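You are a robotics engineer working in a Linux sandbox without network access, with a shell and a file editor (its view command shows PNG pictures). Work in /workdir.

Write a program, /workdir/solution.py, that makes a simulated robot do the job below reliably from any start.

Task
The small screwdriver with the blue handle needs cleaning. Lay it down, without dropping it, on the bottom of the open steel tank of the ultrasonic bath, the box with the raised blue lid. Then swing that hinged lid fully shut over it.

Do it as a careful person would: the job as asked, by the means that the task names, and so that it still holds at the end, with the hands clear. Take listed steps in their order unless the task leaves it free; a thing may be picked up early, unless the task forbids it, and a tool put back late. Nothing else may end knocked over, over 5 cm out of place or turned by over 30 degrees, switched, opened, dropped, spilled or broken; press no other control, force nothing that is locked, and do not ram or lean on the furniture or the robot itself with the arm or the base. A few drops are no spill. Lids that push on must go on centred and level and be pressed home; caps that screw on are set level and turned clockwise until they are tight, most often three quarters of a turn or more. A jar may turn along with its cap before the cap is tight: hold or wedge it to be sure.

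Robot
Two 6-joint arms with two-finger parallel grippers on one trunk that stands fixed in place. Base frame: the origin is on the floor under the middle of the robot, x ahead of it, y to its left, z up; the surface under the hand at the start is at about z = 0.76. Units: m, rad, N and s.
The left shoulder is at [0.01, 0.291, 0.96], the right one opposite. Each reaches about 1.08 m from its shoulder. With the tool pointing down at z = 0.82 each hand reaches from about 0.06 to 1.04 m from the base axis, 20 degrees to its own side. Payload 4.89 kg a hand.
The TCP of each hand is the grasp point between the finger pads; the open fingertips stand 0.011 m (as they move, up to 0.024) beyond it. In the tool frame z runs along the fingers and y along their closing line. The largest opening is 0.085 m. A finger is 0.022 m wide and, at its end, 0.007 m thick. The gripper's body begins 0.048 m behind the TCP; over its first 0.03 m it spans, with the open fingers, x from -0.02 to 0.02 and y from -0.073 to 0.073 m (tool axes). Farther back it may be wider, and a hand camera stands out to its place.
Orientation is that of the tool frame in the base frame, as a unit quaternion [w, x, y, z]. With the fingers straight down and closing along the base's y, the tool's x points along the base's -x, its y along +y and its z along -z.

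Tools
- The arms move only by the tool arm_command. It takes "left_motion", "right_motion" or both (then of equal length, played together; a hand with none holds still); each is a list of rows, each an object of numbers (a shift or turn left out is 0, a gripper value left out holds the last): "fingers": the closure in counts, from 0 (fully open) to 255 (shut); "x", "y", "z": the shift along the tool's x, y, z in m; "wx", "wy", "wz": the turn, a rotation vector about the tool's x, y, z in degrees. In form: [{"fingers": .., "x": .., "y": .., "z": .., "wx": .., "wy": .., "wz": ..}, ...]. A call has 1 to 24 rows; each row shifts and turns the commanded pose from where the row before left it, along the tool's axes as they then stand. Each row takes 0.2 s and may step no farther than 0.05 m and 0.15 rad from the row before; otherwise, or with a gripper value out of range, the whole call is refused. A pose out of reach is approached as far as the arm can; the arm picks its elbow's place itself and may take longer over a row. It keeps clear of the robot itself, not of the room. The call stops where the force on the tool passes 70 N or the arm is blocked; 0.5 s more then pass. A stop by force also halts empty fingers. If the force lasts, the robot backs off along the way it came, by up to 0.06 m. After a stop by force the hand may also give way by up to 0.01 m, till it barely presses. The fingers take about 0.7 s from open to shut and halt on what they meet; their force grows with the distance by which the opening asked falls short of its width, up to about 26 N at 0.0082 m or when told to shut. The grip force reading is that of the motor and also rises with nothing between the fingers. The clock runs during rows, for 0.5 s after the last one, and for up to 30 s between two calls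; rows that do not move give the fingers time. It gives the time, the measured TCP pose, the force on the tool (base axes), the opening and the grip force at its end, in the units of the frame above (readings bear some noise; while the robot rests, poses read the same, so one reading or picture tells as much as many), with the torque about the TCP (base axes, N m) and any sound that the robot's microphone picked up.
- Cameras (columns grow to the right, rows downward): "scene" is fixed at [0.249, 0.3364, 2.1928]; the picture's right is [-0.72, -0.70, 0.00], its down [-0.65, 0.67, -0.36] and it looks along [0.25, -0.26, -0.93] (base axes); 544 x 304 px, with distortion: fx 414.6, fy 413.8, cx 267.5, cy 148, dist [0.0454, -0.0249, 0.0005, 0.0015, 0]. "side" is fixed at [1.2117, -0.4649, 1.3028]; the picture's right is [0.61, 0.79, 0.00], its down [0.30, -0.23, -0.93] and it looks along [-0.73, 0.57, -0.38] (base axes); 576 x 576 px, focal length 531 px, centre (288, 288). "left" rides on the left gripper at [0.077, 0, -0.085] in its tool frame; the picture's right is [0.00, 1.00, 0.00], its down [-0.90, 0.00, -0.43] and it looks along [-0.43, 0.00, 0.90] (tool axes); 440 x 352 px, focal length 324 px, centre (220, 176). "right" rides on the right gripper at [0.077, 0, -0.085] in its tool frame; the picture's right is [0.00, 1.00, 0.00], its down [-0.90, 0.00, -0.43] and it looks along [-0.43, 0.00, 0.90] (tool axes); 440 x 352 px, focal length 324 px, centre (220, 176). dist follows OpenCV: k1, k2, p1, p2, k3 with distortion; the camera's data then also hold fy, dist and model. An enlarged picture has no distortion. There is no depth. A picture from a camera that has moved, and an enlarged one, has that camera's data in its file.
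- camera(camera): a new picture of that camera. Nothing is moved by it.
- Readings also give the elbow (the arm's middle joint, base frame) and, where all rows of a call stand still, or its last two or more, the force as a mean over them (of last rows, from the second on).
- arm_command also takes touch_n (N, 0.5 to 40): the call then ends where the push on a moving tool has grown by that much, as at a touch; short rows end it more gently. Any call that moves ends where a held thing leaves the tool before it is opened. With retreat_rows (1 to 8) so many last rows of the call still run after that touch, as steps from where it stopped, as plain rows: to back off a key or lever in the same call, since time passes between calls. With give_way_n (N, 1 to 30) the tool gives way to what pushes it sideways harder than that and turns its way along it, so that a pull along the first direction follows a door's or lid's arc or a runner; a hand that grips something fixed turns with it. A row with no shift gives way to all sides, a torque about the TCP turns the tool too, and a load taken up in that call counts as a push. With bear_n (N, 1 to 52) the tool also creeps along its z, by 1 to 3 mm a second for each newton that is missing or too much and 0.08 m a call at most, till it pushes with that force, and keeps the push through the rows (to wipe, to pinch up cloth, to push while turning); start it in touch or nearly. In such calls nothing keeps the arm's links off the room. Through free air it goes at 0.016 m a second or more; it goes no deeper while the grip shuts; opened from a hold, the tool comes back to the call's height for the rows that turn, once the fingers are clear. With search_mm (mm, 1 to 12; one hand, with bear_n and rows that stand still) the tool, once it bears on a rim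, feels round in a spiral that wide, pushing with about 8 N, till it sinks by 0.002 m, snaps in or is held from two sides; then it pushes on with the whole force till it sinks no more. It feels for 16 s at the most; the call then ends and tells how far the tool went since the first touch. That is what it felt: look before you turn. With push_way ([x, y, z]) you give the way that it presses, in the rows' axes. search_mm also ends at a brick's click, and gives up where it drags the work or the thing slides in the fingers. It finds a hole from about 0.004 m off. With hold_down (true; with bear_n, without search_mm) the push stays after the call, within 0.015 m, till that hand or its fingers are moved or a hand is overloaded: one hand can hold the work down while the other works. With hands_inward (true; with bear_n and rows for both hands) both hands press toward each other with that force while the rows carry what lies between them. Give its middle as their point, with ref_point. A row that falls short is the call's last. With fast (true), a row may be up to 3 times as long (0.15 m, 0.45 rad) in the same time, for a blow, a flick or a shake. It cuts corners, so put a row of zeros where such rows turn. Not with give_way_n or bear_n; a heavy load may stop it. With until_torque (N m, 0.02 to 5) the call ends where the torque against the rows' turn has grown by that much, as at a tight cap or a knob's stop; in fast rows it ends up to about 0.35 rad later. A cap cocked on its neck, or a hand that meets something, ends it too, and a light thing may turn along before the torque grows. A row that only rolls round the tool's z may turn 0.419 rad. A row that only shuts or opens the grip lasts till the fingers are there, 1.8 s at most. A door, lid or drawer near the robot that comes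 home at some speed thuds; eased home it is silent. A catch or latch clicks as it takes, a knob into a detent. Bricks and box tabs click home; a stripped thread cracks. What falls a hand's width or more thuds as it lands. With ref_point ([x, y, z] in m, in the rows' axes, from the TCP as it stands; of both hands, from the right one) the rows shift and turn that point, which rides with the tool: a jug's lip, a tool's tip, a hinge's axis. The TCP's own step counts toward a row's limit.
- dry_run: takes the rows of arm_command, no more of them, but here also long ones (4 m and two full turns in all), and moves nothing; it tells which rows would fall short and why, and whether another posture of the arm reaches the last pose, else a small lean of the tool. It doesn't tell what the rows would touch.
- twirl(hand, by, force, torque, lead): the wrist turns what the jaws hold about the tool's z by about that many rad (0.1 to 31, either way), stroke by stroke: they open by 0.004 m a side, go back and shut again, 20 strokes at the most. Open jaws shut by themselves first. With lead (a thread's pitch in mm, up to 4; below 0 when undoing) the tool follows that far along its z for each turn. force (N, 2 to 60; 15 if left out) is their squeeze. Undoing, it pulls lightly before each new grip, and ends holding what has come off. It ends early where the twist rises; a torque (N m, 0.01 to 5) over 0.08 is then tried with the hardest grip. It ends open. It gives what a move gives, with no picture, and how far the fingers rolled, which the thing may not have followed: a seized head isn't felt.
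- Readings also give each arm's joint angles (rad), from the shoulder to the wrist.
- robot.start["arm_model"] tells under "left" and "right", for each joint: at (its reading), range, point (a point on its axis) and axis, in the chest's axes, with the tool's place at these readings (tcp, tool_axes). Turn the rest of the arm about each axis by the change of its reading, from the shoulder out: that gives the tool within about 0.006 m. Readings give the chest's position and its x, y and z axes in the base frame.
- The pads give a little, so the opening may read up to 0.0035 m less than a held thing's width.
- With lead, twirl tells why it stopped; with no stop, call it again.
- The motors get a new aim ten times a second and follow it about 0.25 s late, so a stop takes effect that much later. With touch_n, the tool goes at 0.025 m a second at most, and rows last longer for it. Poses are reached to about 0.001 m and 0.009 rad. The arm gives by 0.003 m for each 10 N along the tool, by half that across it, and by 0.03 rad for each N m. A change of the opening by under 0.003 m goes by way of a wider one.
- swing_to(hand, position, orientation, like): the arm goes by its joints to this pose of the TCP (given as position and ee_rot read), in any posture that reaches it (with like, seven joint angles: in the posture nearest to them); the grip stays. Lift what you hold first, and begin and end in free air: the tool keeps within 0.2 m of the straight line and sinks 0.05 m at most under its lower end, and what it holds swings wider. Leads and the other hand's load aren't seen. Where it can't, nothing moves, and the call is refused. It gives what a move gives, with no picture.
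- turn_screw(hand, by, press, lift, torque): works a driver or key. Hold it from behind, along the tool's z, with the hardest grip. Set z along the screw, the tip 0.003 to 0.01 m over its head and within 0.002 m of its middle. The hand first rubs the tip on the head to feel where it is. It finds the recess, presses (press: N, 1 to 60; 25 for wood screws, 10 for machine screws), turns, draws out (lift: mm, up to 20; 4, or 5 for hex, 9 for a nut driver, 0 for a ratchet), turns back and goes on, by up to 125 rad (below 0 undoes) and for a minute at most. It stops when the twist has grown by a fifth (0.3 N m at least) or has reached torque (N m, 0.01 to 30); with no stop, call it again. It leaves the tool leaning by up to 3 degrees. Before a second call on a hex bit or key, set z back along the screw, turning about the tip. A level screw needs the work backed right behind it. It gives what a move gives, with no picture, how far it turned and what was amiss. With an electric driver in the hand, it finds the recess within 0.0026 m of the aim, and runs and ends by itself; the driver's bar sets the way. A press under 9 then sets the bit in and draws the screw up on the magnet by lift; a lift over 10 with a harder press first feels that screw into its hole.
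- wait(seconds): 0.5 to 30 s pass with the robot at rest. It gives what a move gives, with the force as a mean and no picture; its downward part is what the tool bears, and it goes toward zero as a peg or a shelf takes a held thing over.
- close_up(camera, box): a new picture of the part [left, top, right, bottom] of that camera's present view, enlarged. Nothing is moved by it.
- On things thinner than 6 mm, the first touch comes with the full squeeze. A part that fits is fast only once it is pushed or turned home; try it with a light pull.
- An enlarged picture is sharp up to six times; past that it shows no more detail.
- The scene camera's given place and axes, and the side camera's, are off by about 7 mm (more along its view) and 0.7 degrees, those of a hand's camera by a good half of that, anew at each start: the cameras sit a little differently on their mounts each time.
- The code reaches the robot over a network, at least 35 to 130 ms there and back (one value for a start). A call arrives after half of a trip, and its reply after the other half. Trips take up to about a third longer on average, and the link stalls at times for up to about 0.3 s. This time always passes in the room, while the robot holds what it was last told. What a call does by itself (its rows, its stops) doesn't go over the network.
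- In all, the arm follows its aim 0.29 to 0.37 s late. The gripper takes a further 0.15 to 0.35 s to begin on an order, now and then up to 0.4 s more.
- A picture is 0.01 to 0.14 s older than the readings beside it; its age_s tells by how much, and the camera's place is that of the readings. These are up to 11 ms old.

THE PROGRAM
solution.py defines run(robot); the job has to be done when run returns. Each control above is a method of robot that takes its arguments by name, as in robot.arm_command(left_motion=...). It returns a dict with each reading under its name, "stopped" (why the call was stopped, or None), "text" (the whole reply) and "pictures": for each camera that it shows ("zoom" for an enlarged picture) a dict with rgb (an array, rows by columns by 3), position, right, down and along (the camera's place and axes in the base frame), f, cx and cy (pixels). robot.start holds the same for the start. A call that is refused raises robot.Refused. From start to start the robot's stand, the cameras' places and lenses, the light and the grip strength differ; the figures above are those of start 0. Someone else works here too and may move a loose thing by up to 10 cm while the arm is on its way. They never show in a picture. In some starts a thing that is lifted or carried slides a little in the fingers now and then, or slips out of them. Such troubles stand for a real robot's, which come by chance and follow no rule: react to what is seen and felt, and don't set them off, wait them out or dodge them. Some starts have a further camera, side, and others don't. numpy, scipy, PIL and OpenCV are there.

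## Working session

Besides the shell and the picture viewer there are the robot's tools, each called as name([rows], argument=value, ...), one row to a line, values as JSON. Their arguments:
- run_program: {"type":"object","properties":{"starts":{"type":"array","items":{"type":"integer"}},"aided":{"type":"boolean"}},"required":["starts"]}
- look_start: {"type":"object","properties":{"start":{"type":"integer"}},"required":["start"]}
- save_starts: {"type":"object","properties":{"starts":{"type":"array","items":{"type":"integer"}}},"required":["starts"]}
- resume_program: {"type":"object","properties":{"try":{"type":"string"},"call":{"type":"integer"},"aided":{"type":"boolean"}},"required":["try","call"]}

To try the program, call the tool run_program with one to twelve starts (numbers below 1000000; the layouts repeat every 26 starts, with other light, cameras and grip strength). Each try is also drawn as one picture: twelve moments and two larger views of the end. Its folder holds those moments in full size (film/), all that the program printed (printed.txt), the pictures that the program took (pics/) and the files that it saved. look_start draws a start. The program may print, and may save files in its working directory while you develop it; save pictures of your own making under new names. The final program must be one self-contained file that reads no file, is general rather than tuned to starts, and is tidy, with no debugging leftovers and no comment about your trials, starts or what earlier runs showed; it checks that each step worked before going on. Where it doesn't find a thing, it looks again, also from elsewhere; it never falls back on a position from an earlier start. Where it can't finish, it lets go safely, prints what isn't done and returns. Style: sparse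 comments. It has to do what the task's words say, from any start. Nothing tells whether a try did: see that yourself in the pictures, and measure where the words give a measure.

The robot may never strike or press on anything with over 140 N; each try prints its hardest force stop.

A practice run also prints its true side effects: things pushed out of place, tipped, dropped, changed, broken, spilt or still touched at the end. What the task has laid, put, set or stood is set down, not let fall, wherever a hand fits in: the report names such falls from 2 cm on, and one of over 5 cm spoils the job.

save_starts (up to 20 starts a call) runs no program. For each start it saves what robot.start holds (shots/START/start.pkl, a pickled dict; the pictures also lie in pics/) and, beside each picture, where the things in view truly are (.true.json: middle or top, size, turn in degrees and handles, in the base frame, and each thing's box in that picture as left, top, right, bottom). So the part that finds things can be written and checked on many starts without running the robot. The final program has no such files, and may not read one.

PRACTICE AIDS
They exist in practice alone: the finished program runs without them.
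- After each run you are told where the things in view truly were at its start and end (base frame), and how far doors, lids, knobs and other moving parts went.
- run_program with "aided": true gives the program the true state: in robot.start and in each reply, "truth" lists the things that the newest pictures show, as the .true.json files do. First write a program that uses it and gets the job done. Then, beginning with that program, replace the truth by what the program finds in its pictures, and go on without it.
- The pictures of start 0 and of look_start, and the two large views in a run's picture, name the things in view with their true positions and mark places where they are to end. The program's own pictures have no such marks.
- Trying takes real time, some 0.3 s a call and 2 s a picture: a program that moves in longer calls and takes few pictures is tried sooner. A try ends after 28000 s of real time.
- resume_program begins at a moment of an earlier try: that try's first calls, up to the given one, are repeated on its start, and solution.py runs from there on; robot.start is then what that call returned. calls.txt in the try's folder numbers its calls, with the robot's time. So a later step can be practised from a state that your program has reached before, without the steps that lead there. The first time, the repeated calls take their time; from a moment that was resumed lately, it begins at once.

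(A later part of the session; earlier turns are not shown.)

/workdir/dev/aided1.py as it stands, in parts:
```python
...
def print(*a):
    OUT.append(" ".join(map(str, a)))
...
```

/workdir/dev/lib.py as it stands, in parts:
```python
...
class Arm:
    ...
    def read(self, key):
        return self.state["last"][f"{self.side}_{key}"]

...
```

```bash
cd /workdir; cat dev/p1.py dev/p2.py > solution.py; cp solution.py dev/full.py; python3 - <<'E'
import ast,re
s=open('solution.py').read(); t=ast.parse(s)
print(len(s.splitlines()),'lines; longest',max(map(len,s.splitlines())))
names={}
for n in ast.walk(t):
    if isinstance(n,(ast.FunctionDef,ast.ClassDef)): names[n.name]=0
    if isinstance(n,ast.Name) and isinstance(n.ctx,ast.Store) and n.id.isupper(): names[n.id]=0
    if isinstance(n,ast.Attribute) and isinstance(n.ctx,ast.Store): names[n.attr]=0
    if isinstance(n,ast.alias): names[n.asname or n.name]=0
print('used once only:',[k for k in names if len(re.findall(r'\b'+k+r'\b',s))<2])
print('file/truth use:',re.findall(r'open\(|np\.load|np\.save|imread|imwrite|truth|pickle|sleep',s))
for i,l in enumerate(s.splitlines(),1):
    if '#' in l and '----' not in l: print(i,l.strip())
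print([l.strip() for l in s.splitlines() if 'print(' in l])
E
python3 -c "import solution; print('imports ok')"; cut -c1-200 runs/021_start18/trace.txt | sed -n '/\*\*/,$p' | head -30
```

```text
1118 lines; longest 146
used once only: []
file/truth use: []
21 # Screwdriver: distances run from the butt of the handle towards the tip.
25 # Bath: measured from the point on the bench under the middle of the tank.
63 # Between two rival peaks the mean is worse than the best sample.
488 # Holds on the screwdriver: distance from its butt, and the opening with which the fingers come down.
493 # Slant of the hand in the tank (degrees), and how far back and forward of the middle it then fits.
548 # Parts of the hand: least and greatest x, half width, front.
557 # The two nearest points may be stray ones.
764 # The thin tip's height is hard to see against the steel.
818 # Edges look thicker than they are, so as a last resort the hand feels its way into a small overlap.
837 # If it was found again at the very place where it seemed gone, it is only hidden from here.
841 # Only a look from straight above tells the place along the shaft.
850 # A shallow hold may slip, so it is accepted only after others have failed.
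910 # If one end touches early, a firmer push lets the other come down too.
942 # Come in over the end of the front panel that has no button.
980 # High up it is the handle that meets the rim, low down the knuckles.
['print(f"Trying again: {trouble}.")', 'print(f"Stopped: {trouble}.")', 'print("Not done as asked: the screwdriver slipped into the tank instead of being laid there.")', 'print("The screwdriver lies in the tank and the lid is shut.")', 'print("Not done: the screwdriver lies in the tank, but the lid is not shut.")', 'print("Not done: the screwdriver is not in the tank and the lid is not shut.")']
imports ok
** ('drop', 'right', 5, 0.6) at [ 0.5909,-0.2495, 0.9313] open 0.0 -> [{'centre': [0.626, -0.181, 0.768], 'yaw': 23.0, 'tilt': 0, 'foot_top_z': [0.76, 0.776]}]
216 lay_in_tank raised Retry('the screwdriver slipped out of the fingers')
229 fit_bath (1s) [B([ 0.5603,-0.3073, 0.7605] [-1.000e-01  1.002e+02]) 1.000]
229 locate_tools (1s) [T(0.27 mid [ 0.6197,-0.1972, 0.8182] yaw 21.1 pitch -3.5) T(0.25 mid [ 0.608 ,-0.1964, 0.8275] yaw 24.5 pitch -13.0) T(0.21 mid [ 0.5633,-0.222 , 0.8227] yaw -155.9 pitch 2.6)]
229 seen_in_tank (9s) False
241 locate_tools (2s) [T(0.49 mid [ 0.6247,-0.1803, 0.7661] yaw 22.6 pitch -5.3) T(0.27 mid [ 0.5666,-0.204 , 0.7693] yaw -158.1 pitch 1.0)]
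241 relief (14s) <(8438, 3)>
241 inspect (27s) T(0.47 mid [ 0.6241,-0.1807, 0.768 ] yaw 22.4 pitch 0.0)
265 locate_tools (2s) [T(0.58 mid [ 0.6248,-0.1807, 0.7667] yaw 22.5 pitch 0.1) T(0.32 mid [ 0.5673,-0.204 , 0.7694] yaw -157.8 pitch 2.7) T(0.07 mid [0.7026,0.2854,0.7696] yaw -144.4 pitch -2.6)]
265 relief (13s) <(8290, 3)>
265 inspect (29s) T(0.58 mid [ 0.6245,-0.1807, 0.768 ] yaw 22.5 pitch 0.0)
265 tank_grasp (0s) None
   out of reach [ 0.6454,-0.1721, 0.7865] yaw 22
265 freest_grasp (8s) G([ 0.6401,-0.1743, 0.7862] yaw 22 z [-0.24,-0.1 ,-0.97] g 0.07)
   close look T(0.68 mid [ 0.6254,-0.1811, 0.768 ] yaw 22.2 pitch 0.0)
   close look T(0.69 mid [ 0.6255,-0.1813, 0.768 ] yaw 22.2 pitch 0.0)
301    right touch at [ 0.6398,-0.1736, 0.7859] open 0.0232 F [0.3, -0.5, 0.5] 
304    right None at [ 0.6399,-0.1741, 0.787 ] open 0.0052 F [-0.7, 0.5, -0.8] 
305 pick (16s) None
305 free_spot (0s) [ 0.5  ,-0.008, 0.76 ]
328    right touch at [ 0.5179,-0.0076, 0.7867] open 0.0052 F [0.1, 0.4, 0.3] 
335 lay_on_bench (28s) None
345 locate_tools (1s) [T(0.64 mid [ 0.5017,-0.0083, 0.7667] yaw 2.0 pitch -0.3) T(0.25 mid [ 0.4414,-0.0102, 0.7681] yaw -177.8 pitch 3.0) T(0.14 mid [0.638 ,0.2072,0.8488] yaw -30.6 pitch 1.3)]
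345 inspect (8s) T(0.63 mid [ 0.5011,-0.0082, 0.768 ] yaw 1.9 pitch -0.0)
345 tank_grasp (1s) G([ 0.5116,-0.0079, 0.7842] yaw 2 z [ 0., 0.,-1.] g 0.0685)
   close look T(0.71 mid [ 0.502 ,-0.0085, 0.768 ] yaw 2.0 pitch 0.0)
   close look T(0.70 mid [ 0.5021,-0.0087, 0.768 ] yaw 2.1 pitch 0.0)
363    right touch at [ 0.513 ,-0.0083, 0.7841] open 0.0228 F [-0.4, 0.0, 0.4] 
365    right None at [ 0.5131,-0.008 , 0.7851] open 0.0051 F [0.1, 0.5, -0.8] 
367 pick (14s) None
```

```bash
cd /workdir; sed -n 92,106p runs/020_start18/calls.txt; cat dev/p1.py dev/p2.py dev/trace.py > solution.py
```

```text
92 231.4 s arm_command
93 231.6 s camera
94 233.6 s arm_command
95 238.2 s arm_command
96 240.2 s arm_command
97 241.3 s arm_command
98 242.6 s arm_command
99 242.7 s camera
100 242.8 s camera
101 246.2 s arm_command
102 248.3 s arm_command
103 250.1 s arm_command
104 252.0 s arm_command
105 253.5 s arm_command
106 253.6 s camera
```

resume_program(try="020_start18", call=103)

```text
start 18: the program ran to its end; ended at 757 s after 237 calls; force stops 0; side effects: none; picture: runs/022_start18/film.png
truly, at the start (base frame, m): stubby screwdriver middle [0.744, 0.289, 0.768], turned 142.0 degrees; bath tank top [0.56, -0.308, 0.814], turned -180.0 degrees; bath lid middle [0.56, -0.377, 0.941], turned to 100.0 degrees (shut 0.0, open 100.0); ultrasonic bath plug middle [0.33, -0.438, 0.84], turned -180.0 degrees; start button middle [0.505, -0.232, 0.813], slid to -0.0 (shut 0.0, open 0.002); test weight middle [0.67, 0.045, 0.787], turned -90.0 degrees; test weight middle [0.67, -0.01, 0.781], turned -90.0 degrees; charging button middle [0.571, 0.212, 0.794], slid to -0.0 (shut 0.0, open 0.002); phone middle [0.655, 0.165, 0.797], turned 90.0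 degrees; usb plug middle [0.507, 0.186, 0.764], turned -91.0 degrees; ultrasonic bath middle [0.56, -0.292, 0.82], turned -180.0 degrees
truly, at the end (base frame, m): stubby screwdriver middle [0.56, -0.3, 0.822], turned -33.0 degrees; bath lid middle [0.56, -0.305, 0.883], turned to -0.0 degrees (shut 0.0, open 100.0); ultrasonic bath plug middle [0.33, -0.438, 0.84], turned -180.0 degrees; measuring jug middle [0.29, -0.29, 0.832], turned 90.0 degrees; ultrasonic bath cord middle [0.389, -0.393, 0.771]; start button middle [0.505, -0.232, 0.813], slid to -0.0 (shut 0.0, open 0.002); ultrasonic bath middle [0.56, -0.291, 0.82], turned -180.0 degrees; test lead socket middle [0.506, 0.318, 0.78], turned -30.0 degrees; esc key middle [0.543, 0.522, 0.778], slid to -0.0 (shut 0.0, open 0.003); ordinal key middle [0.569, 0.521, 0.778], slid to -0.0 (shut 0.0, open 0.003); function one key middle [0.543, 0.561, 0.778], slid to -0.0 (shut 0.0, open 0.003); one key middle [0.569, 0.541, 0.778], slid to -0.0 (shut 0.0, open 0.003); tab key middle [0.589, 0.526, 0.778], slid to -0.0 (shut 0.0, open 0.003); earthing snap middle [0.574, 0.492, 0.765], turned 90.0 degrees; banana plug middle [0.598, 0.435, 0.765], turned -87.0 degrees; two key middle [0.569, 0.561, 0.778], slid to -0.0 (shut 0.0, open 0.003)
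truly, parts that move: bath lid turns from 0 (shut) to 100 (open) degrees: 100 at the start, -0 to 100 on the way, -0 at the end; start button slides from 0 (shut) to 2 (open) mm: -0 at the start, -0 to -0 on the way, -0 at the end; charging button slides from 0 (shut) to 2 (open) mm: -0 at the start, -0 to -0 on the way, -0 at the end; esc key slides from 0 (shut) to 3 (open) mm: -0 at the start, -0 to -0 on the way, -0 at the end; ordinal key slides from 0 (shut) to 3 (open) mm: -0 at the start, -0 to -0 on the way, -0 at the end; function one key slides from 0 (shut) to 3 (open) mm: -0 at the start, -0 to -0 on the way, -0 at the end; one key slides from 0 (shut) to 3 (open) mm: -0 at the start, -0 to -0 on the way, -0 at the end; tab key slides from 0 (shut) to 3 (open) mm: -0 at the start, -0 to -0 on the way, -0 at the end
Trying again: the screwdriver is not where it was seen.
Trying again: the fingers came down on something before they were round the screwdriver.
Trying again: the fingers came down on something before they were round the screwdriver.
The screwdriver lies in the tank and the lid is shut.
```

```bash
cd /workdir; cat dev/p1.py dev/p2.py > solution.py; cp solution.py dev/final_a.py; md5sum solution.py; tail -18 solution.py
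```

```text
d6505696e55d1b5d7eade4b8c18e57c8  solution.py
        arm.park()


def run(robot):
    job = Job(robot)
    for step in (job.work, job.withdraw):
        try:
            step()
        except (Unfinished, robot.Refused) as trouble:
            print(f"Stopped: {trouble}.")
    if job.inside and not job.laid:
        print("Not done as asked: the screwdriver slipped into the tank instead of being laid there.")
    if job.shut:
        print("The screwdriver lies in the tank and the lid is shut.")
    elif job.inside:
        print("Not done: the screwdriver lies in the tank, but the lid is not shut.")
    else:
        print("Not done: the screwdriver is not in the tank and the lid is not shut.")
```

run_program(starts=[2718,31415,60221,141421,173205,223607,299792,437001,577215,693147,785398,918273])

```text
start 2718: the program ran to its end; ended at 280 s after 111 calls; force stops 0; side effects: none; picture: runs/023_start2718/film.png
truly, at the start (base frame, m): stubby screwdriver middle [0.744, 0.289, 0.768], turned 142.0 degrees; bath tank top [0.56, -0.308, 0.814], turned -180.0 degrees; bath lid middle [0.56, -0.377, 0.941], turned to 100.0 degrees (shut 0.0, open 100.0); ultrasonic bath middle [0.56, -0.292, 0.82], turned -180.0 degrees; ultrasonic bath plug middle [0.33, -0.438, 0.84], turned -180.0 degrees; start button middle [0.505, -0.232, 0.813], slid to -0.0 (shut 0.0, open 0.002); test weight middle [0.67, 0.045, 0.787], turned -90.0 degrees; test weight middle [0.67, -0.01, 0.781], turned -90.0 degrees; charging button middle [0.571, 0.212, 0.794], slid to -0.0 (shut 0.0, open 0.002); phone middle [0.655, 0.165, 0.797], turned 90.0 degrees; usb plug middle [0.507, 0.186, 0.764], turned -91.0 degrees; ultrasonic bath cord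 middle [0.389, -0.393, 0.771]; charging power bank middle [0.641, 0.173, 0.776], turned 90.0 degrees
truly, at the end (base frame, m): stubby screwdriver middle [0.559, -0.3, 0.822], turned -33.0 degrees; bath lid middle [0.56, -0.305, 0.883], turned to -0.0 degrees (shut 0.0, open 100.0); ultrasonic bath plug middle [0.33, -0.438, 0.84], turned -180.0 degrees; measuring jug middle [0.29, -0.29, 0.832], turned 90.0 degrees; ultrasonic bath cord middle [0.389, -0.393, 0.771]; start button middle [0.505, -0.232, 0.813], slid to -0.0 (shut 0.0, open 0.002); ultrasonic bath middle [0.56, -0.292, 0.82], turned -180.0 degrees; test lead socket middle [0.506, 0.318, 0.78], turned -30.0 degrees; esc key middle [0.543, 0.522, 0.778], slid to -0.0 (shut 0.0, open 0.003); ordinal key middle [0.569, 0.521, 0.778], slid to -0.0 (shut 0.0, open 0.003); one key middle [0.569, 0.541, 0.778], slid to -0.0 (shut 0.0, open 0.003); tab key middle [0.589, 0.526, 0.778], slid to -0.0 (shut 0.0, open 0.003); earthing snap middle [0.574, 0.492, 0.765], turned 90.0 degrees; two key middle [0.569, 0.561, 0.778], slid to -0.0 (shut 0.0, open 0.003); q key middle [0.589, 0.55, 0.778], slid to -0.0 (shut 0.0, open 0.003); caps key middle [0.609, 0.528, 0.778], slid to -0.0 (shut 0.0, open 0.003)
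truly, parts that move: bath lid turns from 0 (shut) to 100 (open) degrees: 100 at the start, -0 to 100 on the way, -0 at the end; start button slides from 0 (shut) to 2 (open) mm: -0 at the start, -0 to -0 on the way, -0 at the end; charging button slides from 0 (shut) to 2 (open) mm: -0 at the start, -0 to -0 on the way, -0 at the end; esc key slides from 0 (shut) to 3 (open) mm: -0 at the start, -0 to -0 on the way, -0 at the end; ordinal key slides from 0 (shut) to 3 (open) mm: -0 at the start, -0 to -0 on the way, -0 at the end; function one key slides from 0 (shut) to 3 (open) mm: -0 at the start, -0 to -0 on the way, -0 at the end; one key slides from 0 (shut) to 3 (open) mm: -0 at the start, -0 to -0 on the way, -0 at the end; tab key slides from 0 (shut) to 3 (open) mm: -0 at the start, -0 to -0 on the way, -0 at the end
The screwdriver lies in the tank and the lid is shut.

start 31415: the program ran to its end; ended at 278 s after 111 calls; force stops 0; side effects: none; picture: runs/023_start31415/film.png
truly, at the start (base frame, m): stubby screwdriver middle [0.744, 0.289, 0.768], turned 142.0 degrees; bath tank top [0.56, -0.308, 0.814], turned -180.0 degrees; bath lid middle [0.56, -0.377, 0.941], turned to 100.0 degrees (shut 0.0, open 100.0); ultrasonic bath plug middle [0.33, -0.438, 0.84], turned -180.0 degrees; charging button middle [0.571, 0.212, 0.794], slid to -0.0 (shut 0.0, open 0.002); ultrasonic bath middle [0.56, -0.291, 0.82], turned -180.0 degrees; usb plug middle [0.507, 0.187, 0.764], turned -91.0 degrees; phone middle [0.655, 0.165, 0.797], turned 90.0 degrees; start button middle [0.505, -0.232, 0.813], slid to -0.0 (shut 0.0, open 0.002); test weight middle [0.67, 0.045, 0.787], turned -90.0 degrees; ultrasonic bath cord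 middle [0.389, -0.393, 0.771]; charging power bank middle [0.641, 0.173, 0.776], turned 90.0 degrees; measuring jug middle [0.29, -0.29, 0.832], turned 90.0 degrees; test weight middle [0.67, -0.01, 0.781], turned -90.0 degrees; usb extension lead middle [0.554, 0.268, 0.763]
truly, at the end (base frame, m): stubby screwdriver middle [0.559, -0.299, 0.822], turned -33.0 degrees; bath tank top [0.56, -0.308, 0.814], turned -180.0 degrees; bath lid middle [0.56, -0.305, 0.883], turned to -0.0 degrees (shut 0.0, open 100.0); ultrasonic bath plug middle [0.33, -0.438, 0.84], turned -180.0 degrees; measuring jug middle [0.29, -0.29, 0.832], turned 90.0 degrees; ultrasonic bath cord middle [0.389, -0.393, 0.771]; start button middle [0.505, -0.232, 0.813], slid to -0.0 (shut 0.0, open 0.002); test lead socket middle [0.506, 0.318, 0.78], turned -30.0 degrees; ultrasonic bath middle [0.56, -0.291, 0.82], turned -180.0 degrees; esc key middle [0.542, 0.522, 0.778], slid to -0.0 (shut 0.0, open 0.003); ordinal key middle [0.568, 0.521, 0.778], slid to -0.0 (shut 0.0, open 0.003); function one key middle [0.543, 0.561, 0.778], slid to -0.0 (shut 0.0, open 0.003); one key middle [0.569, 0.541, 0.778], slid to -0.0 (shut 0.0, open 0.003); tab key middle [0.588, 0.526, 0.778], slid to -0.0 (shut 0.0, open 0.003); two key middle [0.569, 0.561, 0.778], slid to -0.0 (shut 0.0, open 0.003); function two key middle [0.543, 0.581, 0.778], slid to -0.0 (shut 0.0, open 0.003)
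truly, parts that move: bath lid turns from 0 (shut) to 100 (open) degrees: 100 at the start, -0 to 100 on the way, -0 at the end; charging button slides from 0 (shut) to 2 (open) mm: -0 at the start, -0 to -0 on the way, -0 at the end; start button slides from 0 (shut) to 2 (open) mm: -0 at the start, -0 to -0 on the way, -0 at the end; esc key slides from 0 (shut) to 3 (open) mm: -0 at the start, -0 to -0 on the way, -0 at the end; ordinal key slides from 0 (shut) to 3 (open) mm: -0 at the start, -0 to -0 on the way, -0 at the end; function one key slides from 0 (shut) to 3 (open) mm: -0 at the start, -0 to -0 on the way, -0 at the end; one key slides from 0 (shut) to 3 (open) mm: -0 at the start, -0 to -0 on the way, -0 at the end; tab key slides from 0 (shut) to 3 (open) mm: -0 at the start, -0 to -0 on the way, -0 at the end
The screwdriver lies in the tank and the lid is shut.

start 60221: the program ran to its end; ended at 274 s after 111 calls; force stops 0; side effects: none; picture: runs/023_start60221/film.png
truly, at the start (base frame, m): stubby screwdriver middle [0.744, 0.339, 0.768], turned 142.0 degrees; bath tank top [0.56, -0.258, 0.814], turned -180.0 degrees; bath lid middle [0.56, -0.327, 0.941], turned to 100.0 degrees (shut 0.0, open 100.0); charging button middle [0.571, 0.262, 0.794], slid to -0.0 (shut 0.0, open 0.002); usb plug middle [0.507, 0.236, 0.764], turned -91.0 degrees; phone middle [0.655, 0.215, 0.797], turned 90.0 degrees; test weight middle [0.67, 0.095, 0.787], turned -90.0 degrees; test weight middle [0.67, 0.04, 0.781], turned -90.0 degrees; charging power bank middle [0.641, 0.223, 0.776], turned 90.0 degrees; ultrasonic bath plug middle [0.33, -0.388, 0.84], turned -180.0 degrees; start button middle [0.505, -0.182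, 0.813], slid to -0.0 (shut 0.0, open 0.002)
truly, at the end (base frame, m): stubby screwdriver middle [0.559, -0.25, 0.822], turned -34.0 degrees; bath lid middle [0.56, -0.255, 0.883], turned to -0.0 degrees (shut 0.0, open 100.0); ultrasonic bath plug middle [0.33, -0.388, 0.84], turned -180.0 degrees; test lead socket middle [0.506, 0.368, 0.78], turned -30.0 degrees; measuring jug middle [0.29, -0.24, 0.832], turned 90.0 degrees; ultrasonic bath cord middle [0.389, -0.343, 0.771]; ultrasonic bath middle [0.56, -0.242, 0.82], turned -180.0 degrees; esc key middle [0.543, 0.572, 0.778], slid to -0.0 (shut 0.0, open 0.003); start button middle [0.505, -0.182, 0.813], slid to -0.0 (shut 0.0, open 0.002); usb extension lead middle [0.554, 0.318, 0.763]; ordinal key middle [0.569, 0.571, 0.778], slid to -0.0 (shut 0.0, open 0.003)
truly, parts that move: bath lid turns from 0 (shut) to 100 (open) degrees: 100 at the start, -0 to 100 on the way, -0 at the end; charging button slides from 0 (shut) to 2 (open) mm: -0 at the start, -0 to -0 on the way, -0 at the end; start button slides from 0 (shut) to 2 (open) mm: -0 at the start, -0 to -0 on the way, -0 at the end; esc key slides from 0 (shut) to 3 (open) mm: -0 at the start, -0 to -0 on the way, -0 at the end; ordinal key slides from 0 (shut) to 3 (open) mm: -0 at the start, -0 to -0 on the way, -0 at the end; tab key slides from 0 (shut) to 3 (open) mm: -0 at the start, -0 to -0 on the way, -0 at the end; shift key slides from 0 (shut) to 3 (open) mm: -0 at the start, -0 to -0 on the way, -0 at the end; ctrl key slides from 0 (shut) to 3 (open) mm: -0 at the start, -0 to -0 on the way, -0 at the end
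The screwdriver lies in the tank and the lid is shut.

start 141421: the program ran to its end; ended at 286 s after 111 calls; force stops 0; side effects: none; picture: runs/023_start141421/film.png
truly, at the start (base frame, m): stubby screwdriver middle [0.744, 0.289, 0.768], turned 142.0 degrees; bath tank top [0.56, -0.308, 0.814], turned -180.0 degrees; bath lid middle [0.56, -0.377, 0.941], turned to 100.0 degrees (shut 0.0, open 100.0); ultrasonic bath middle [0.56, -0.292, 0.82], turned -180.0 degrees; ultrasonic bath plug middle [0.33, -0.438, 0.84], turned -180.0 degrees; start button middle [0.505, -0.232, 0.813], slid to -0.0 (shut 0.0, open 0.002); charging button middle [0.571, 0.212, 0.794], slid to -0.0 (shut 0.0, open 0.002); usb plug middle [0.507, 0.186, 0.764], turned -91.0 degrees; phone middle [0.655, 0.165, 0.797], turned 90.0 degrees; test weight middle [0.67, 0.045, 0.787], turned -90.0 degrees; test weight middle [0.67, -0.01, 0.781], turned -90.0 degrees; charging power bank middle [0.641, 0.173, 0.776], turned 90.0 degrees; ultrasonic bath cord middle [0.389, -0.393, 0.771]
truly, at the end (base frame, m): stubby screwdriver middle [0.559, -0.299, 0.822], turned -33.0 degrees; bath lid middle [0.56, -0.305, 0.883], turned to -0.0 degrees (shut 0.0, open 100.0); ultrasonic bath plug middle [0.33, -0.438, 0.84], turned -180.0 degrees; measuring jug middle [0.29, -0.29, 0.832], turned 90.0 degrees; ultrasonic bath cord middle [0.389, -0.393, 0.771]; test lead socket middle [0.506, 0.318, 0.78], turned -30.0 degrees; ultrasonic bath middle [0.56, -0.292, 0.82], turned -180.0 degrees; start button middle [0.505, -0.232, 0.813], slid to -0.0 (shut 0.0, open 0.002); esc key middle [0.543, 0.522, 0.778], slid to -0.0 (shut 0.0, open 0.003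); ordinal key middle [0.569, 0.521, 0.778], slid to -0.0 (shut 0.0, open 0.003); function one key middle [0.543, 0.561, 0.778], slid to -0.0 (shut 0.0, open 0.003); one key middle [0.569, 0.541, 0.778], slid to -0.0 (shut 0.0, open 0.003); tab key middle [0.589, 0.526, 0.778], slid to -0.0 (shut 0.0, open 0.003); earthing snap middle [0.574, 0.492, 0.765], turned 90.0 degrees; two key middle [0.569, 0.561, 0.778], slid to -0.0 (shut 0.0, open 0.003); function two key middle [0.544, 0.581, 0.778], slid to -0.0 (shut 0.0, open 0.003)
truly, parts that move: bath lid turns from 0 (shut) to 100 (open) degrees: 100 at the start, -0 to 100 on the way, -0 at the end; start button slides from 0 (shut) to 2 (open) mm: -0 at the start, -0 to -0 on the way, -0 at the end; charging button slides from 0 (shut) to 2 (open) mm: -0 at the start, -0 to -0 on the way, -0 at the end; esc key slides from 0 (shut) to 3 (open) mm: -0 at the start, -0 to -0 on the way, -0 at the end; ordinal key slides from 0 (shut) to 3 (open) mm: -0 at the start, -0 to -0 on the way, -0 at the end; function one key slides from 0 (shut) to 3 (open) mm: -0 at the start, -0 to -0 on the way, -0 at the end; one key slides from 0 (shut) to 3 (open) mm: -0 at the start, -0 to -0 on the way, -0 at the end; tab key slides from 0 (shut) to 3 (open) mm: -0 at the start, -0 to -0 on the way, -0 at the end
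The screwdriver lies in the tank and the lid is shut.

start 173205: the program ran to its end; ended at 289 s after 111 calls; force stops 0; side effects: none; picture: runs/023_start173205/film.png
truly, at the start (base frame, m): stubby screwdriver middle [0.744, 0.339, 0.768], turned 142.0 degrees; bath tank top [0.56, -0.258, 0.814], turned -180.0 degrees; bath lid middle [0.56, -0.327, 0.941], turned to 100.0 degrees (shut 0.0, open 100.0); start button middle [0.505, -0.182, 0.813], slid to -0.0 (shut 0.0, open 0.002); ultrasonic bath plug middle [0.33, -0.388, 0.84], turned -180.0 degrees; ultrasonic bath middle [0.56, -0.242, 0.82], turned -180.0 degrees; measuring jug middle [0.29, -0.24, 0.832], turned 90.0 degrees; ultrasonic bath cord middle [0.389, -0.343, 0.771]; test weight middle [0.67, 0.095, 0.787], turned -90.0 degrees; test weight middle [0.67, 0.04, 0.781], turned -90.0 degrees; charging button middle [0.571, 0.262, 0.794], slid to -0.0 (shut 0.0, open 0.002); phone middle [0.655, 0.215, 0.797], turned 90.0 degrees; usb plug middle [0.507, 0.236, 0.764], turned -91.0 degrees; charging power bank middle [0.641, 0.223, 0.776], turned 90.0 degrees
truly, at the end (base frame, m): stubby screwdriver middle [0.559, -0.25, 0.822], turned -33.0 degrees; bath lid middle [0.56, -0.255, 0.883], turned to -0.0 degrees (shut 0.0, open 100.0); ultrasonic bath plug middle [0.33, -0.388, 0.84], turned -180.0 degrees; test lead socket middle [0.506, 0.368, 0.78], turned -30.0 degrees; measuring jug middle [0.29, -0.24, 0.832], turned 90.0 degrees; ultrasonic bath cord middle [0.389, -0.343, 0.771]; ultrasonic bath middle [0.56, -0.242, 0.82], turned -180.0 degrees; esc key middle [0.543, 0.572, 0.778], slid to -0.0 (shut 0.0, open 0.003); start button middle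 [0.505, -0.182, 0.813], slid to -0.0 (shut 0.0, open 0.002); usb extension lead middle [0.554, 0.318, 0.763]; ordinal key middle [0.569, 0.571, 0.778], slid to -0.0 (shut 0.0, open 0.003)
truly, parts that move: bath lid turns from 0 (shut) to 100 (open) degrees: 100 at the start, -0 to 100 on the way, -0 at the end; start button slides from 0 (shut) to 2 (open) mm: -0 at the start, -0 to -0 on the way, -0 at the end; charging button slides from 0 (shut) to 2 (open) mm: -0 at the start, -0 to -0 on the way, -0 at the end; esc key slides from 0 (shut) to 3 (open) mm: -0 at the start, -0 to -0 on the way, -0 at the end; ordinal key slides from 0 (shut) to 3 (open) mm: -0 at the start, -0 to -0 on the way, -0 at the end; tab key slides from 0 (shut) to 3 (open) mm: -0 at the start, -0 to -0 on the way, -0 at the end; shift key slides from 0 (shut) to 3 (open) mm: -0 at the start, -0 to -0 on the way, -0 at the end; ctrl key slides from 0 (shut) to 3 (open) mm: -0 at the start, -0 to -0 on the way, -0 at the end
The screwdriver lies in the tank and the lid is shut.

start 223607: the program ran to its end; ended at 278 s after 111 calls; force stops 0; side effects: none; picture: runs/023_start223607/film.png
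truly, at the start (base frame, m): stubby screwdriver middle [0.744, 0.289, 0.768], turned 142.0 degrees; bath tank top [0.56, -0.308, 0.814], turned -180.0 degrees; bath lid middle [0.56, -0.377, 0.941], turned to 100.0 degrees (shut 0.0, open 100.0); ultrasonic bath plug middle [0.33, -0.438, 0.84], turned -180.0 degrees; ultrasonic bath middle [0.56, -0.292, 0.82], turned -180.0 degrees; start button middle [0.505, -0.232, 0.813], slid to -0.0 (shut 0.0, open 0.002); ultrasonic bath cord middle [0.389, -0.393, 0.771]
truly, at the end (base frame, m): stubby screwdriver middle [0.559, -0.3, 0.822], turned -34.0 degrees; bath tank top [0.56, -0.308, 0.814], turned -180.0 degrees; bath lid middle [0.56, -0.305, 0.883], turned to -0.0 degrees (shut 0.0, open 100.0); ultrasonic bath plug middle [0.33, -0.438, 0.84], turned -180.0 degrees; measuring jug middle [0.29, -0.29, 0.832], turned 90.0 degrees; ultrasonic bath cord middle [0.389, -0.393, 0.771]; test lead socket middle [0.506, 0.318, 0.78], turned -30.0 degrees; ultrasonic bath middle [0.56, -0.292, 0.82], turned -180.0 degrees; start button middle [0.505, -0.232, 0.813], slid to -0.0 (shut 0.0, open 0.002); esc key middle [0.543, 0.522, 0.778], slid to -0.0 (shut 0.0, open 0.003); ordinal key middle [0.569, 0.521, 0.778], slid to -0.0 (shut 0.0, open 0.003); function one key middle [0.543, 0.561, 0.778], slid to -0.0 (shut 0.0, open 0.003); one key middle [0.569, 0.541, 0.778], slid to -0.0 (shut 0.0, open 0.003); tab key middle [0.589, 0.526, 0.778], slid to -0.0 (shut 0.0, open 0.003); two key middle [0.569, 0.561, 0.778], slid to -0.0 (shut 0.0, open 0.003); function two key middle [0.544, 0.581, 0.778], slid to -0.0 (shut 0.0, open 0.003)
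truly, parts that move: bath lid turns from 0 (shut) to 100 (open) degrees: 100 at the start, -0 to 100 on the way, -0 at the end; start button slides from 0 (shut) to 2 (open) mm: -0 at the start, -0 to -0 on the way, -0 at the end; charging button slides from 0 (shut) to 2 (open) mm: -0 at the start, -0 to -0 on the way, -0 at the end; esc key slides from 0 (shut) to 3 (open) mm: -0 at the start, -0 to -0 on the way, -0 at the end; ordinal key slides from 0 (shut) to 3 (open) mm: -0 at the start, -0 to -0 on the way, -0 at the end; function one key slides from 0 (shut) to 3 (open) mm: -0 at the start, -0 to -0 on the way, -0 at the end; one key slides from 0 (shut) to 3 (open) mm: -0 at the start, -0 to -0 on the way, -0 at the end; tab key slides from 0 (shut) to 3 (open) mm: -0 at the start, -0 to -0 on the way, -0 at the end
The screwdriver lies in the tank and the lid is shut.

start 299792: the program ran to its end; ended at 286 s after 111 calls; force stops 0; side effects: none; picture: runs/023_start299792/film.png
truly, at the start (base frame, m): stubby screwdriver middle [0.744, 0.289, 0.768], turned 142.0 degrees; bath tank top [0.56, -0.308, 0.814], turned -180.0 degrees; bath lid middle [0.56, -0.377, 0.941], turned to 100.0 degrees (shut 0.0, open 100.0); ultrasonic bath plug middle [0.33, -0.438, 0.84], turned -180.0 degrees; ultrasonic bath middle [0.56, -0.292, 0.82], turned -180.0 degrees; start button middle [0.505, -0.232, 0.813], slid to -0.0 (shut 0.0, open 0.002); ultrasonic bath cord middle [0.389, -0.393, 0.771]; measuring jug middle [0.29, -0.29, 0.832], turned 90.0 degrees
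truly, at the end (base frame, m): stubby screwdriver middle [0.561, -0.299, 0.822], turned -34.0 degrees; bath lid middle [0.56, -0.305, 0.883], turned to -0.0 degrees (shut 0.0, open 100.0); ultrasonic bath plug middle [0.33, -0.438, 0.84], turned -180.0 degrees; measuring jug middle [0.29, -0.29, 0.832], turned 90.0 degrees; ultrasonic bath cord middle [0.389, -0.393, 0.771]; start button middle [0.505, -0.232, 0.813], slid to -0.0 (shut 0.0, open 0.002); ultrasonic bath middle [0.56, -0.292, 0.82], turned 180.0 degrees; test lead socket middle [0.506, 0.318, 0.78], turned -30.0 degrees
truly, parts that move: bath lid turns from 0 (shut) to 100 (open) degrees: 100 at the start, -0 to 100 on the way, -0 at the end; start button slides from 0 (shut) to 2 (open) mm: -0 at the start, -0 to -0 on the way, -0 at the end; charging button slides from 0 (shut) to 2 (open) mm: -0 at the start, -0 to -0 on the way, -0 at the end; esc key slides from 0 (shut) to 3 (open) mm: -0 at the start, -0 to -0 on the way, -0 at the end; ordinal key slides from 0 (shut) to 3 (open) mm: -0 at the start, -0 to -0 on the way, -0 at the end; function one key slides from 0 (shut) to 3 (open) mm: -0 at the start, -0 to -0 on the way, -0 at the end; one key slides from 0 (shut) to 3 (open) mm: -0 at the start, -0 to -0 on the way, -0 at the end; tab key slides from 0 (shut) to 3 (open) mm: -0 at the start, -0 to -0 on the way, -0 at the end
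The screwdriver lies in the tank and the lid is shut.

start 437001: the program ran to its end; ended at 280 s after 111 calls; force stops 0; side effects: none; picture: runs/023_start437001/film.png
truly, at the start (base frame, m): stubby screwdriver middle [0.744, 0.339, 0.768], turned 142.0 degrees; bath tank top [0.56, -0.258, 0.814], turned -180.0 degrees; bath lid middle [0.56, -0.327, 0.941], turned to 100.0 degrees (shut 0.0, open 100.0); phone middle [0.655, 0.215, 0.797], turned 90.0 degrees; charging button middle [0.571, 0.262, 0.794], slid to -0.0 (shut 0.0, open 0.002); test weight middle [0.67, 0.095, 0.787], turned -90.0 degrees; charging power bank middle [0.641, 0.223, 0.776], turned 90.0 degrees; test weight middle [0.67, 0.04, 0.781], turned -90.0 degrees; usb plug middle [0.507, 0.237, 0.764], turned -91.0 degrees; jug lid middle [0.86, 0.291, 0.927], turned 98.0 degrees; usb extension lead middle [0.554, 0.318, 0.763]; ultrasonic bath plug middle [0.33, -0.388, 0.84], turned -180.0 degrees; usb lead middle [0.739, 0.213, 0.764]; test lead socket middle [0.506, 0.368, 0.78], turned -30.0 degrees; ultrasonic bath middle [0.56, -0.241, 0.82], turned -180.0 degrees; usb socket middle [0.649, 0.343, 0.766], turned 90.0 degrees
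truly, at the end (base frame, m): stubby screwdriver middle [0.557, -0.251, 0.822], turned -33.0 degrees; bath tank top [0.56, -0.258, 0.814], turned -180.0 degrees; bath lid middle [0.56, -0.255, 0.883], turned to -0.0 degrees (shut 0.0, open 100.0); ultrasonic bath plug middle [0.33, -0.388, 0.84], turned -180.0 degrees; test lead socket middle [0.506, 0.368, 0.78], turned -30.0 degrees; measuring jug middle [0.29, -0.24, 0.832], turned 90.0 degrees; ultrasonic bath cord middle [0.389, -0.343, 0.771]; ultrasonic bath middle [0.56, -0.241, 0.82], turned -180.0 degrees; esc key middle [0.542, 0.572, 0.778], slid to -0.0 (shut 0.0, open 0.003); start button middle [0.505, -0.182, 0.813], slid to -0.0 (shut 0.0, open 0.002); usb extension lead middle [0.554, 0.318, 0.763]; ordinal key middle [0.568, 0.571, 0.778], slid to -0.0 (shut 0.0, open 0.003)
truly, parts that move: bath lid turns from 0 (shut) to 100 (open) degrees: 100 at the start, -0 to 100 on the way, -0 at the end; charging button slides from 0 (shut) to 2 (open) mm: -0 at the start, -0 to -0 on the way, -0 at the end; esc key slides from 0 (shut) to 3 (open) mm: -0 at the start, -0 to -0 on the way, -0 at the end; ordinal key slides from 0 (shut) to 3 (open) mm: -0 at the start, -0 to -0 on the way, -0 at the end; start button slides from 0 (shut) to 2 (open) mm: -0 at the start, -0 to -0 on the way, -0 at the end; isolator switch turns from -45 (shut) to 45 (open) degrees: -45 at the start, -45 to -45 on the way, -45 at the end
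The screwdriver lies in the tank and the lid is shut.

start 577215: the program ran to its end; ended at 273 s after 111 calls; force stops 0; side effects: none; picture: runs/023_start577215/film.png
truly, at the start (base frame, m): stubby screwdriver middle [0.744, 0.339, 0.768], turned 142.0 degrees; bath tank top [0.56, -0.258, 0.814], turned -180.0 degrees; bath lid middle [0.56, -0.327, 0.941], turned to 100.0 degrees (shut 0.0, open 100.0); ultrasonic bath middle [0.56, -0.241, 0.82], turned -180.0 degrees; start button middle [0.505, -0.182, 0.813], slid to -0.0 (shut 0.0, open 0.002); ultrasonic bath plug middle [0.33, -0.388, 0.84], turned -180.0 degrees
truly, at the end (base frame, m): stubby screwdriver middle [0.56, -0.248, 0.822], turned -33.0 degrees; bath lid middle [0.56, -0.255, 0.883], turned to -0.0 degrees (shut 0.0, open 100.0); ultrasonic bath plug middle [0.33, -0.388, 0.84], turned -180.0 degrees; test lead socket middle [0.506, 0.368, 0.78], turned -30.0 degrees; measuring jug middle [0.29, -0.24, 0.832], turned 90.0 degrees; ultrasonic bath cord middle [0.389, -0.343, 0.771]; ultrasonic bath middle [0.56, -0.241, 0.82], turned -180.0 degrees; esc key middle [0.542, 0.572, 0.778], slid to -0.0 (shut 0.0, open 0.003); start button middle [0.505, -0.182, 0.813], slid to -0.0 (shut 0.0, open 0.002); usb extension lead middle [0.554, 0.318, 0.763]; ordinal key middle [0.568, 0.571, 0.778], slid to -0.0 (shut 0.0, open 0.003)
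truly, parts that move: bath lid turns from 0 (shut) to 100 (open) degrees: 100 at the start, -0 to 100 on the way, -0 at the end; start button slides from 0 (shut) to 2 (open) mm: -0 at the start, -0 to -0 on the way, -0 at the end; charging button slides from 0 (shut) to 2 (open) mm: -0 at the start, -0 to -0 on the way, -0 at the end; esc key slides from 0 (shut) to 3 (open) mm: -0 at the start, -0 to -0 on the way, -0 at the end; ordinal key slides from 0 (shut) to 3 (open) mm: -0 at the start, -0 to -0 on the way, -0 at the end; isolator switch turns from -45 (shut) to 45 (open) degrees: -45 at the start, -45 to -45 on the way, -45 at the end; shift key slides from 0 (shut) to 3 (open) mm: -0 at the start, -0 to -0 on the way, -0 at the end; ctrl key slides from 0 (shut) to 3 (open) mm: -0 at the start, -0 to -0 on the way, -0 at the end
The screwdriver lies in the tank and the lid is shut.

start 693147: the program ran to its end; ended at 273 s after 111 calls; force stops 0; side effects: none; picture: runs/023_start693147/film.png
truly, at the start (base frame, m): stubby screwdriver middle [0.744, 0.339, 0.768], turned 142.0 degrees; bath tank top [0.56, -0.258, 0.814], turned -180.0 degrees; bath lid middle [0.56, -0.327, 0.941], turned to 100.0 degrees (shut 0.0, open 100.0); ultrasonic bath plug middle [0.33, -0.388, 0.84], turned -180.0 degrees
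truly, at the end (base frame, m): stubby screwdriver middle [0.559, -0.249, 0.822], turned -34.0 degrees; bath lid middle [0.56, -0.255, 0.883], turned to -0.0 degrees (shut 0.0, open 100.0); ultrasonic bath plug middle [0.33, -0.388, 0.84], turned -180.0 degrees; test lead socket middle [0.506, 0.368, 0.78], turned -30.0 degrees; measuring jug middle [0.29, -0.24, 0.832], turned 90.0 degrees; ultrasonic bath cord middle [0.389, -0.343, 0.771]; ultrasonic bath middle [0.56, -0.241, 0.82], turned -180.0 degrees; esc key middle [0.543, 0.572, 0.778], slid to -0.0 (shut 0.0, open 0.003); usb extension lead middle [0.554, 0.318, 0.763]; start button middle [0.505, -0.182, 0.813], slid to -0.0 (shut 0.0, open 0.002); ordinal key middle [0.569, 0.571, 0.778], slid to -0.0 (shut 0.0, open 0.003)
truly, parts that move: bath lid turns from 0 (shut) to 100 (open) degrees: 100 at the start, -0 to 100 on the way, -0 at the end; charging button slides from 0 (shut) to 2 (open) mm: -0 at the start, -0 to -0 on the way, -0 at the end; esc key slides from 0 (shut) to 3 (open) mm: -0 at the start, -0 to -0 on the way, -0 at the end; ordinal key slides from 0 (shut) to 3 (open) mm: -0 at the start, -0 to -0 on the way, -0 at the end; start button slides from 0 (shut) to 2 (open) mm: -0 at the start, -0 to -0 on the way, -0 at the end; shift key slides from 0 (shut) to 3 (open) mm: -0 at the start, -0 to -0 on the way, -0 at the end; ctrl key slides from 0 (shut) to 3 (open) mm: -0 at the start, -0 to -0 on the way, -0 at the end; caps key slides from 0 (shut) to 3 (open) mm: -0 at the start, -0 to -0 on the way, -0 at the end
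The screwdriver lies in the tank and the lid is shut.

start 785398: the program ran to its end; ended at 281 s after 111 calls; force stops 0; side effects: none; picture: runs/023_start785398/film.png
truly, at the start (base frame, m): stubby screwdriver middle [0.744, 0.289, 0.768], turned 142.0 degrees; bath tank top [0.56, -0.308, 0.814], turned -180.0 degrees; bath lid middle [0.56, -0.377, 0.941], turned to 100.0 degrees (shut 0.0, open 100.0); charging button middle [0.571, 0.212, 0.794], slid to -0.0 (shut 0.0, open 0.002); usb plug middle [0.507, 0.187, 0.764], turned -91.0 degrees; phone middle [0.655, 0.165, 0.797], turned 90.0 degrees; test weight middle [0.67, 0.045, 0.787], turned -90.0 degrees; charging power bank middle [0.641, 0.173, 0.776], turned 90.0 degrees; test weight middle [0.67, -0.01, 0.781], turned -90.0 degrees; usb extension lead middle [0.554, 0.268, 0.763]; ultrasonic bath plug middle [0.33, -0.438, 0.84], turned -180.0 degrees; test lead socket middle [0.506, 0.318, 0.78], turned -30.0 degrees
truly, at the end (base frame, m): stubby screwdriver middle [0.558, -0.3, 0.822], turned -34.0 degrees; bath lid middle [0.56, -0.305, 0.883], turned to -0.0 degrees (shut 0.0, open 100.0); ultrasonic bath plug middle [0.33, -0.438, 0.84], turned -180.0 degrees; measuring jug middle [0.29, -0.29, 0.832], turned 90.0 degrees; ultrasonic bath cord middle [0.389, -0.393, 0.771]; test lead socket middle [0.506, 0.318, 0.78], turned -30.0 degrees; start button middle [0.505, -0.232, 0.813], slid to -0.0 (shut 0.0, open 0.002); ultrasonic bath middle [0.56, -0.291, 0.82], turned -180.0 degrees; banana plug middle [0.597, 0.436, 0.765], turned -87.0 degrees; link lead middle [0.608, 0.435, 0.764]; banana plug middle [0.614, 0.436, 0.765], turned -83.0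 degrees; earthing lead middle [0.614, 0.442, 0.765]
truly, parts that move: bath lid turns from 0 (shut) to 100 (open) degrees: 100 at the start, -0 to 100 on the way, -0 at the end; charging button slides from 0 (shut) to 2 (open) mm: -0 at the start, -0 to -0 on the way, -0 at the end; esc key slides from 0 (shut) to 3 (open) mm: -0 at the start, -0 to -0 on the way, -0 at the end; ordinal key slides from 0 (shut) to 3 (open) mm: -0 at the start, -0 to -0 on the way, -0 at the end; function one key slides from 0 (shut) to 3 (open) mm: -0 at the start, -0 to -0 on the way, -0 at the end; one key slides from 0 (shut) to 3 (open) mm: -0 at the start, -0 to -0 on the way, -0 at the end; tab key slides from 0 (shut) to 3 (open) mm: -0 at the start, -0 to -0 on the way, -0 at the end; two key slides from 0 (shut) to 3 (open) mm: -0 at the start, -0 to -0 on the way, -0 at the end
The screwdriver lies in the tank and the lid is shut.

start 918273: the program ran to its end; ended at 270 s after 111 calls; force stops 0; side effects: none; picture: runs/023_start918273/film.png
truly, at the start (base frame, m): stubby screwdriver middle [0.744, 0.339, 0.768], turned 142.0 degrees; bath tank top [0.56, -0.258, 0.814], turned -180.0 degrees; bath lid middle [0.56, -0.327, 0.941], turned to 100.0 degrees (shut 0.0, open 100.0); ultrasonic bath plug middle [0.33, -0.388, 0.84], turned -180.0 degrees; start button middle [0.505, -0.182, 0.813], slid to -0.0 (shut 0.0, open 0.002); ultrasonic bath middle [0.56, -0.242, 0.82], turned -180.0 degrees; measuring jug middle [0.29, -0.24, 0.832], turned 90.0 degrees; ultrasonic bath cord middle [0.389, -0.343, 0.771]
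truly, at the end (base frame, m): stubby screwdriver middle [0.559, -0.251, 0.822], turned -33.0 degrees; bath lid middle [0.56, -0.255, 0.883], turned to -0.0 degrees (shut 0.0, open 100.0); ultrasonic bath plug middle [0.33, -0.388, 0.84], turned -180.0 degrees; test lead socket middle [0.506, 0.368, 0.78], turned -30.0 degrees; measuring jug middle [0.29, -0.24, 0.832], turned 90.0 degrees; ultrasonic bath cord middle [0.389, -0.343, 0.771]; ultrasonic bath middle [0.56, -0.242, 0.82], turned 180.0 degrees; charging button middle [0.571, 0.262, 0.794], slid to -0.0 (shut 0.0, open 0.002); start button middle [0.505, -0.182, 0.813], slid to -0.0 (shut 0.0, open 0.002); esc key middle [0.543, 0.572, 0.778], slid to -0.0 (shut 0.0, open 0.003); usb extension lead middle [0.554, 0.318, 0.763]; ordinal key middle [0.569, 0.571, 0.778], slid to -0.0 (shut 0.0, open 0.003); banana plug middle [0.598, 0.485, 0.765], turned -87.0 degrees
truly, parts that move: bath lid turns from 0 (shut) to 100 (open) degrees: 100 at the start, -0 to 100 on the way, -0 at the end; start button slides from 0 (shut) to 2 (open) mm: -0 at the start, -0 to -0 on the way, -0 at the end; charging button slides from 0 (shut) to 2 (open) mm: -0 at the start, -0 to -0 on the way, -0 at the end; esc key slides from 0 (shut) to 3 (open) mm: -0 at the start, -0 to -0 on the way, -0 at the end; ordinal key slides from 0 (shut) to 3 (open) mm: -0 at the start, -0 to -0 on the way, -0 at the end; shift key slides from 0 (shut) to 3 (open) mm: -0 at the start, -0 to -0 on the way, -0 at the end; ctrl key slides from 0 (shut) to 3 (open) mm: -0 at the start, -0 to -0 on the way, -0 at the end; caps key slides from 0 (shut) to 3 (open) mm: -0 at the start, -0 to -0 on the way, -0 at the end
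The screwdriver lies in the tank and the lid is shut.
```

View /workdir/runs/023_start437001/film.png

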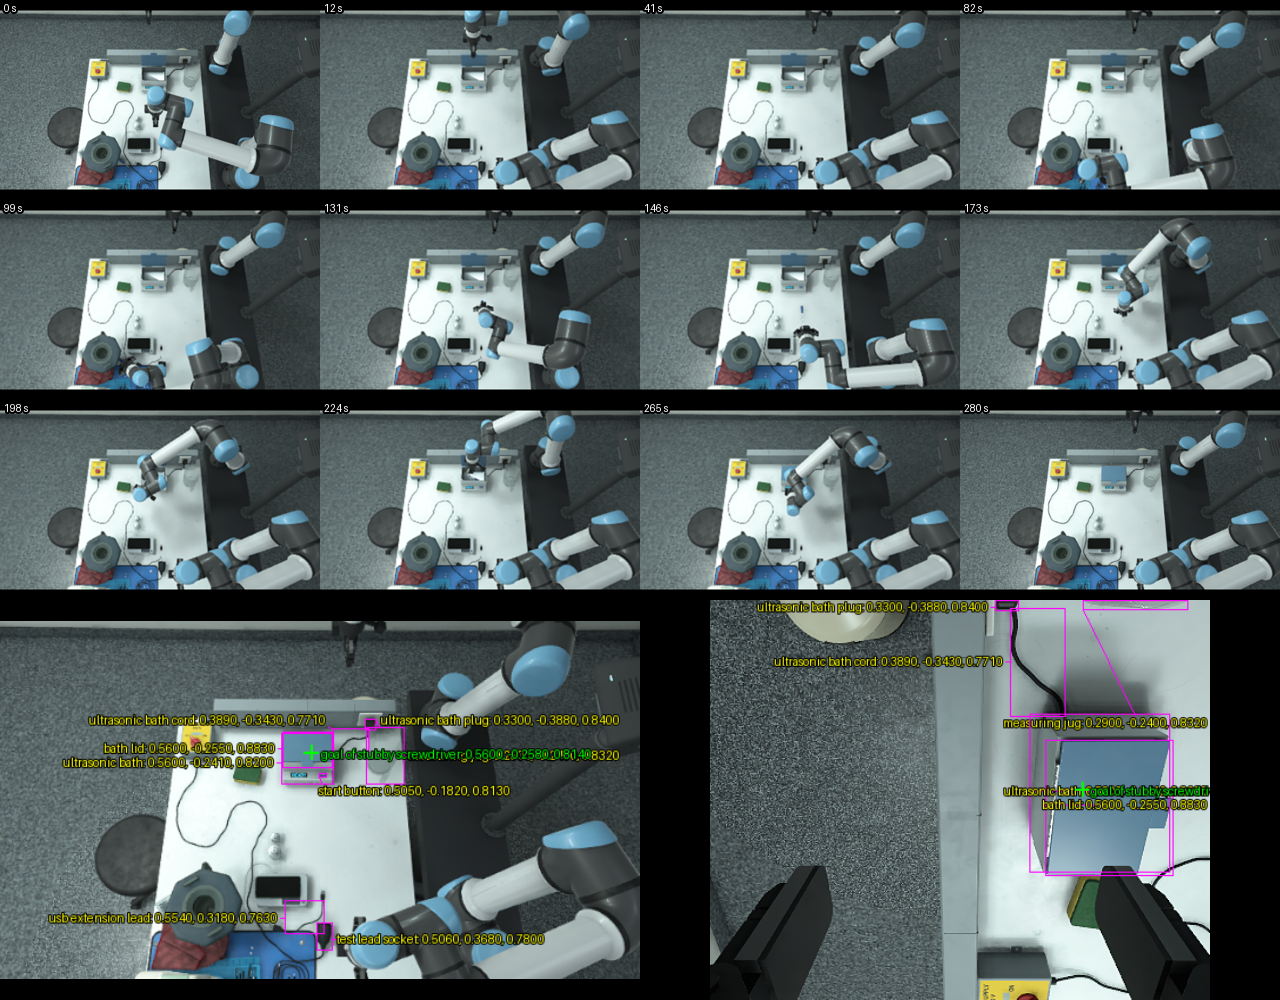

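```bash
cd /workdir; md5sum solution.py runs/023_*/solution.py | awk '{print $1}' | uniq -c; cat runs/023_*/printed.txt | sort | uniq -c; grep -il "thud" runs/023_*/*.txt | wc -l; head -3 runs/023_start2718/calls.txt
```

```text
     13 d6505696e55d1b5d7eade4b8c18e57c8
     12 The screwdriver lies in the tank and the lid is shut.
0
1 1.8 s arm_command
2 1.9 s camera
3 3.8 s arm_command
```

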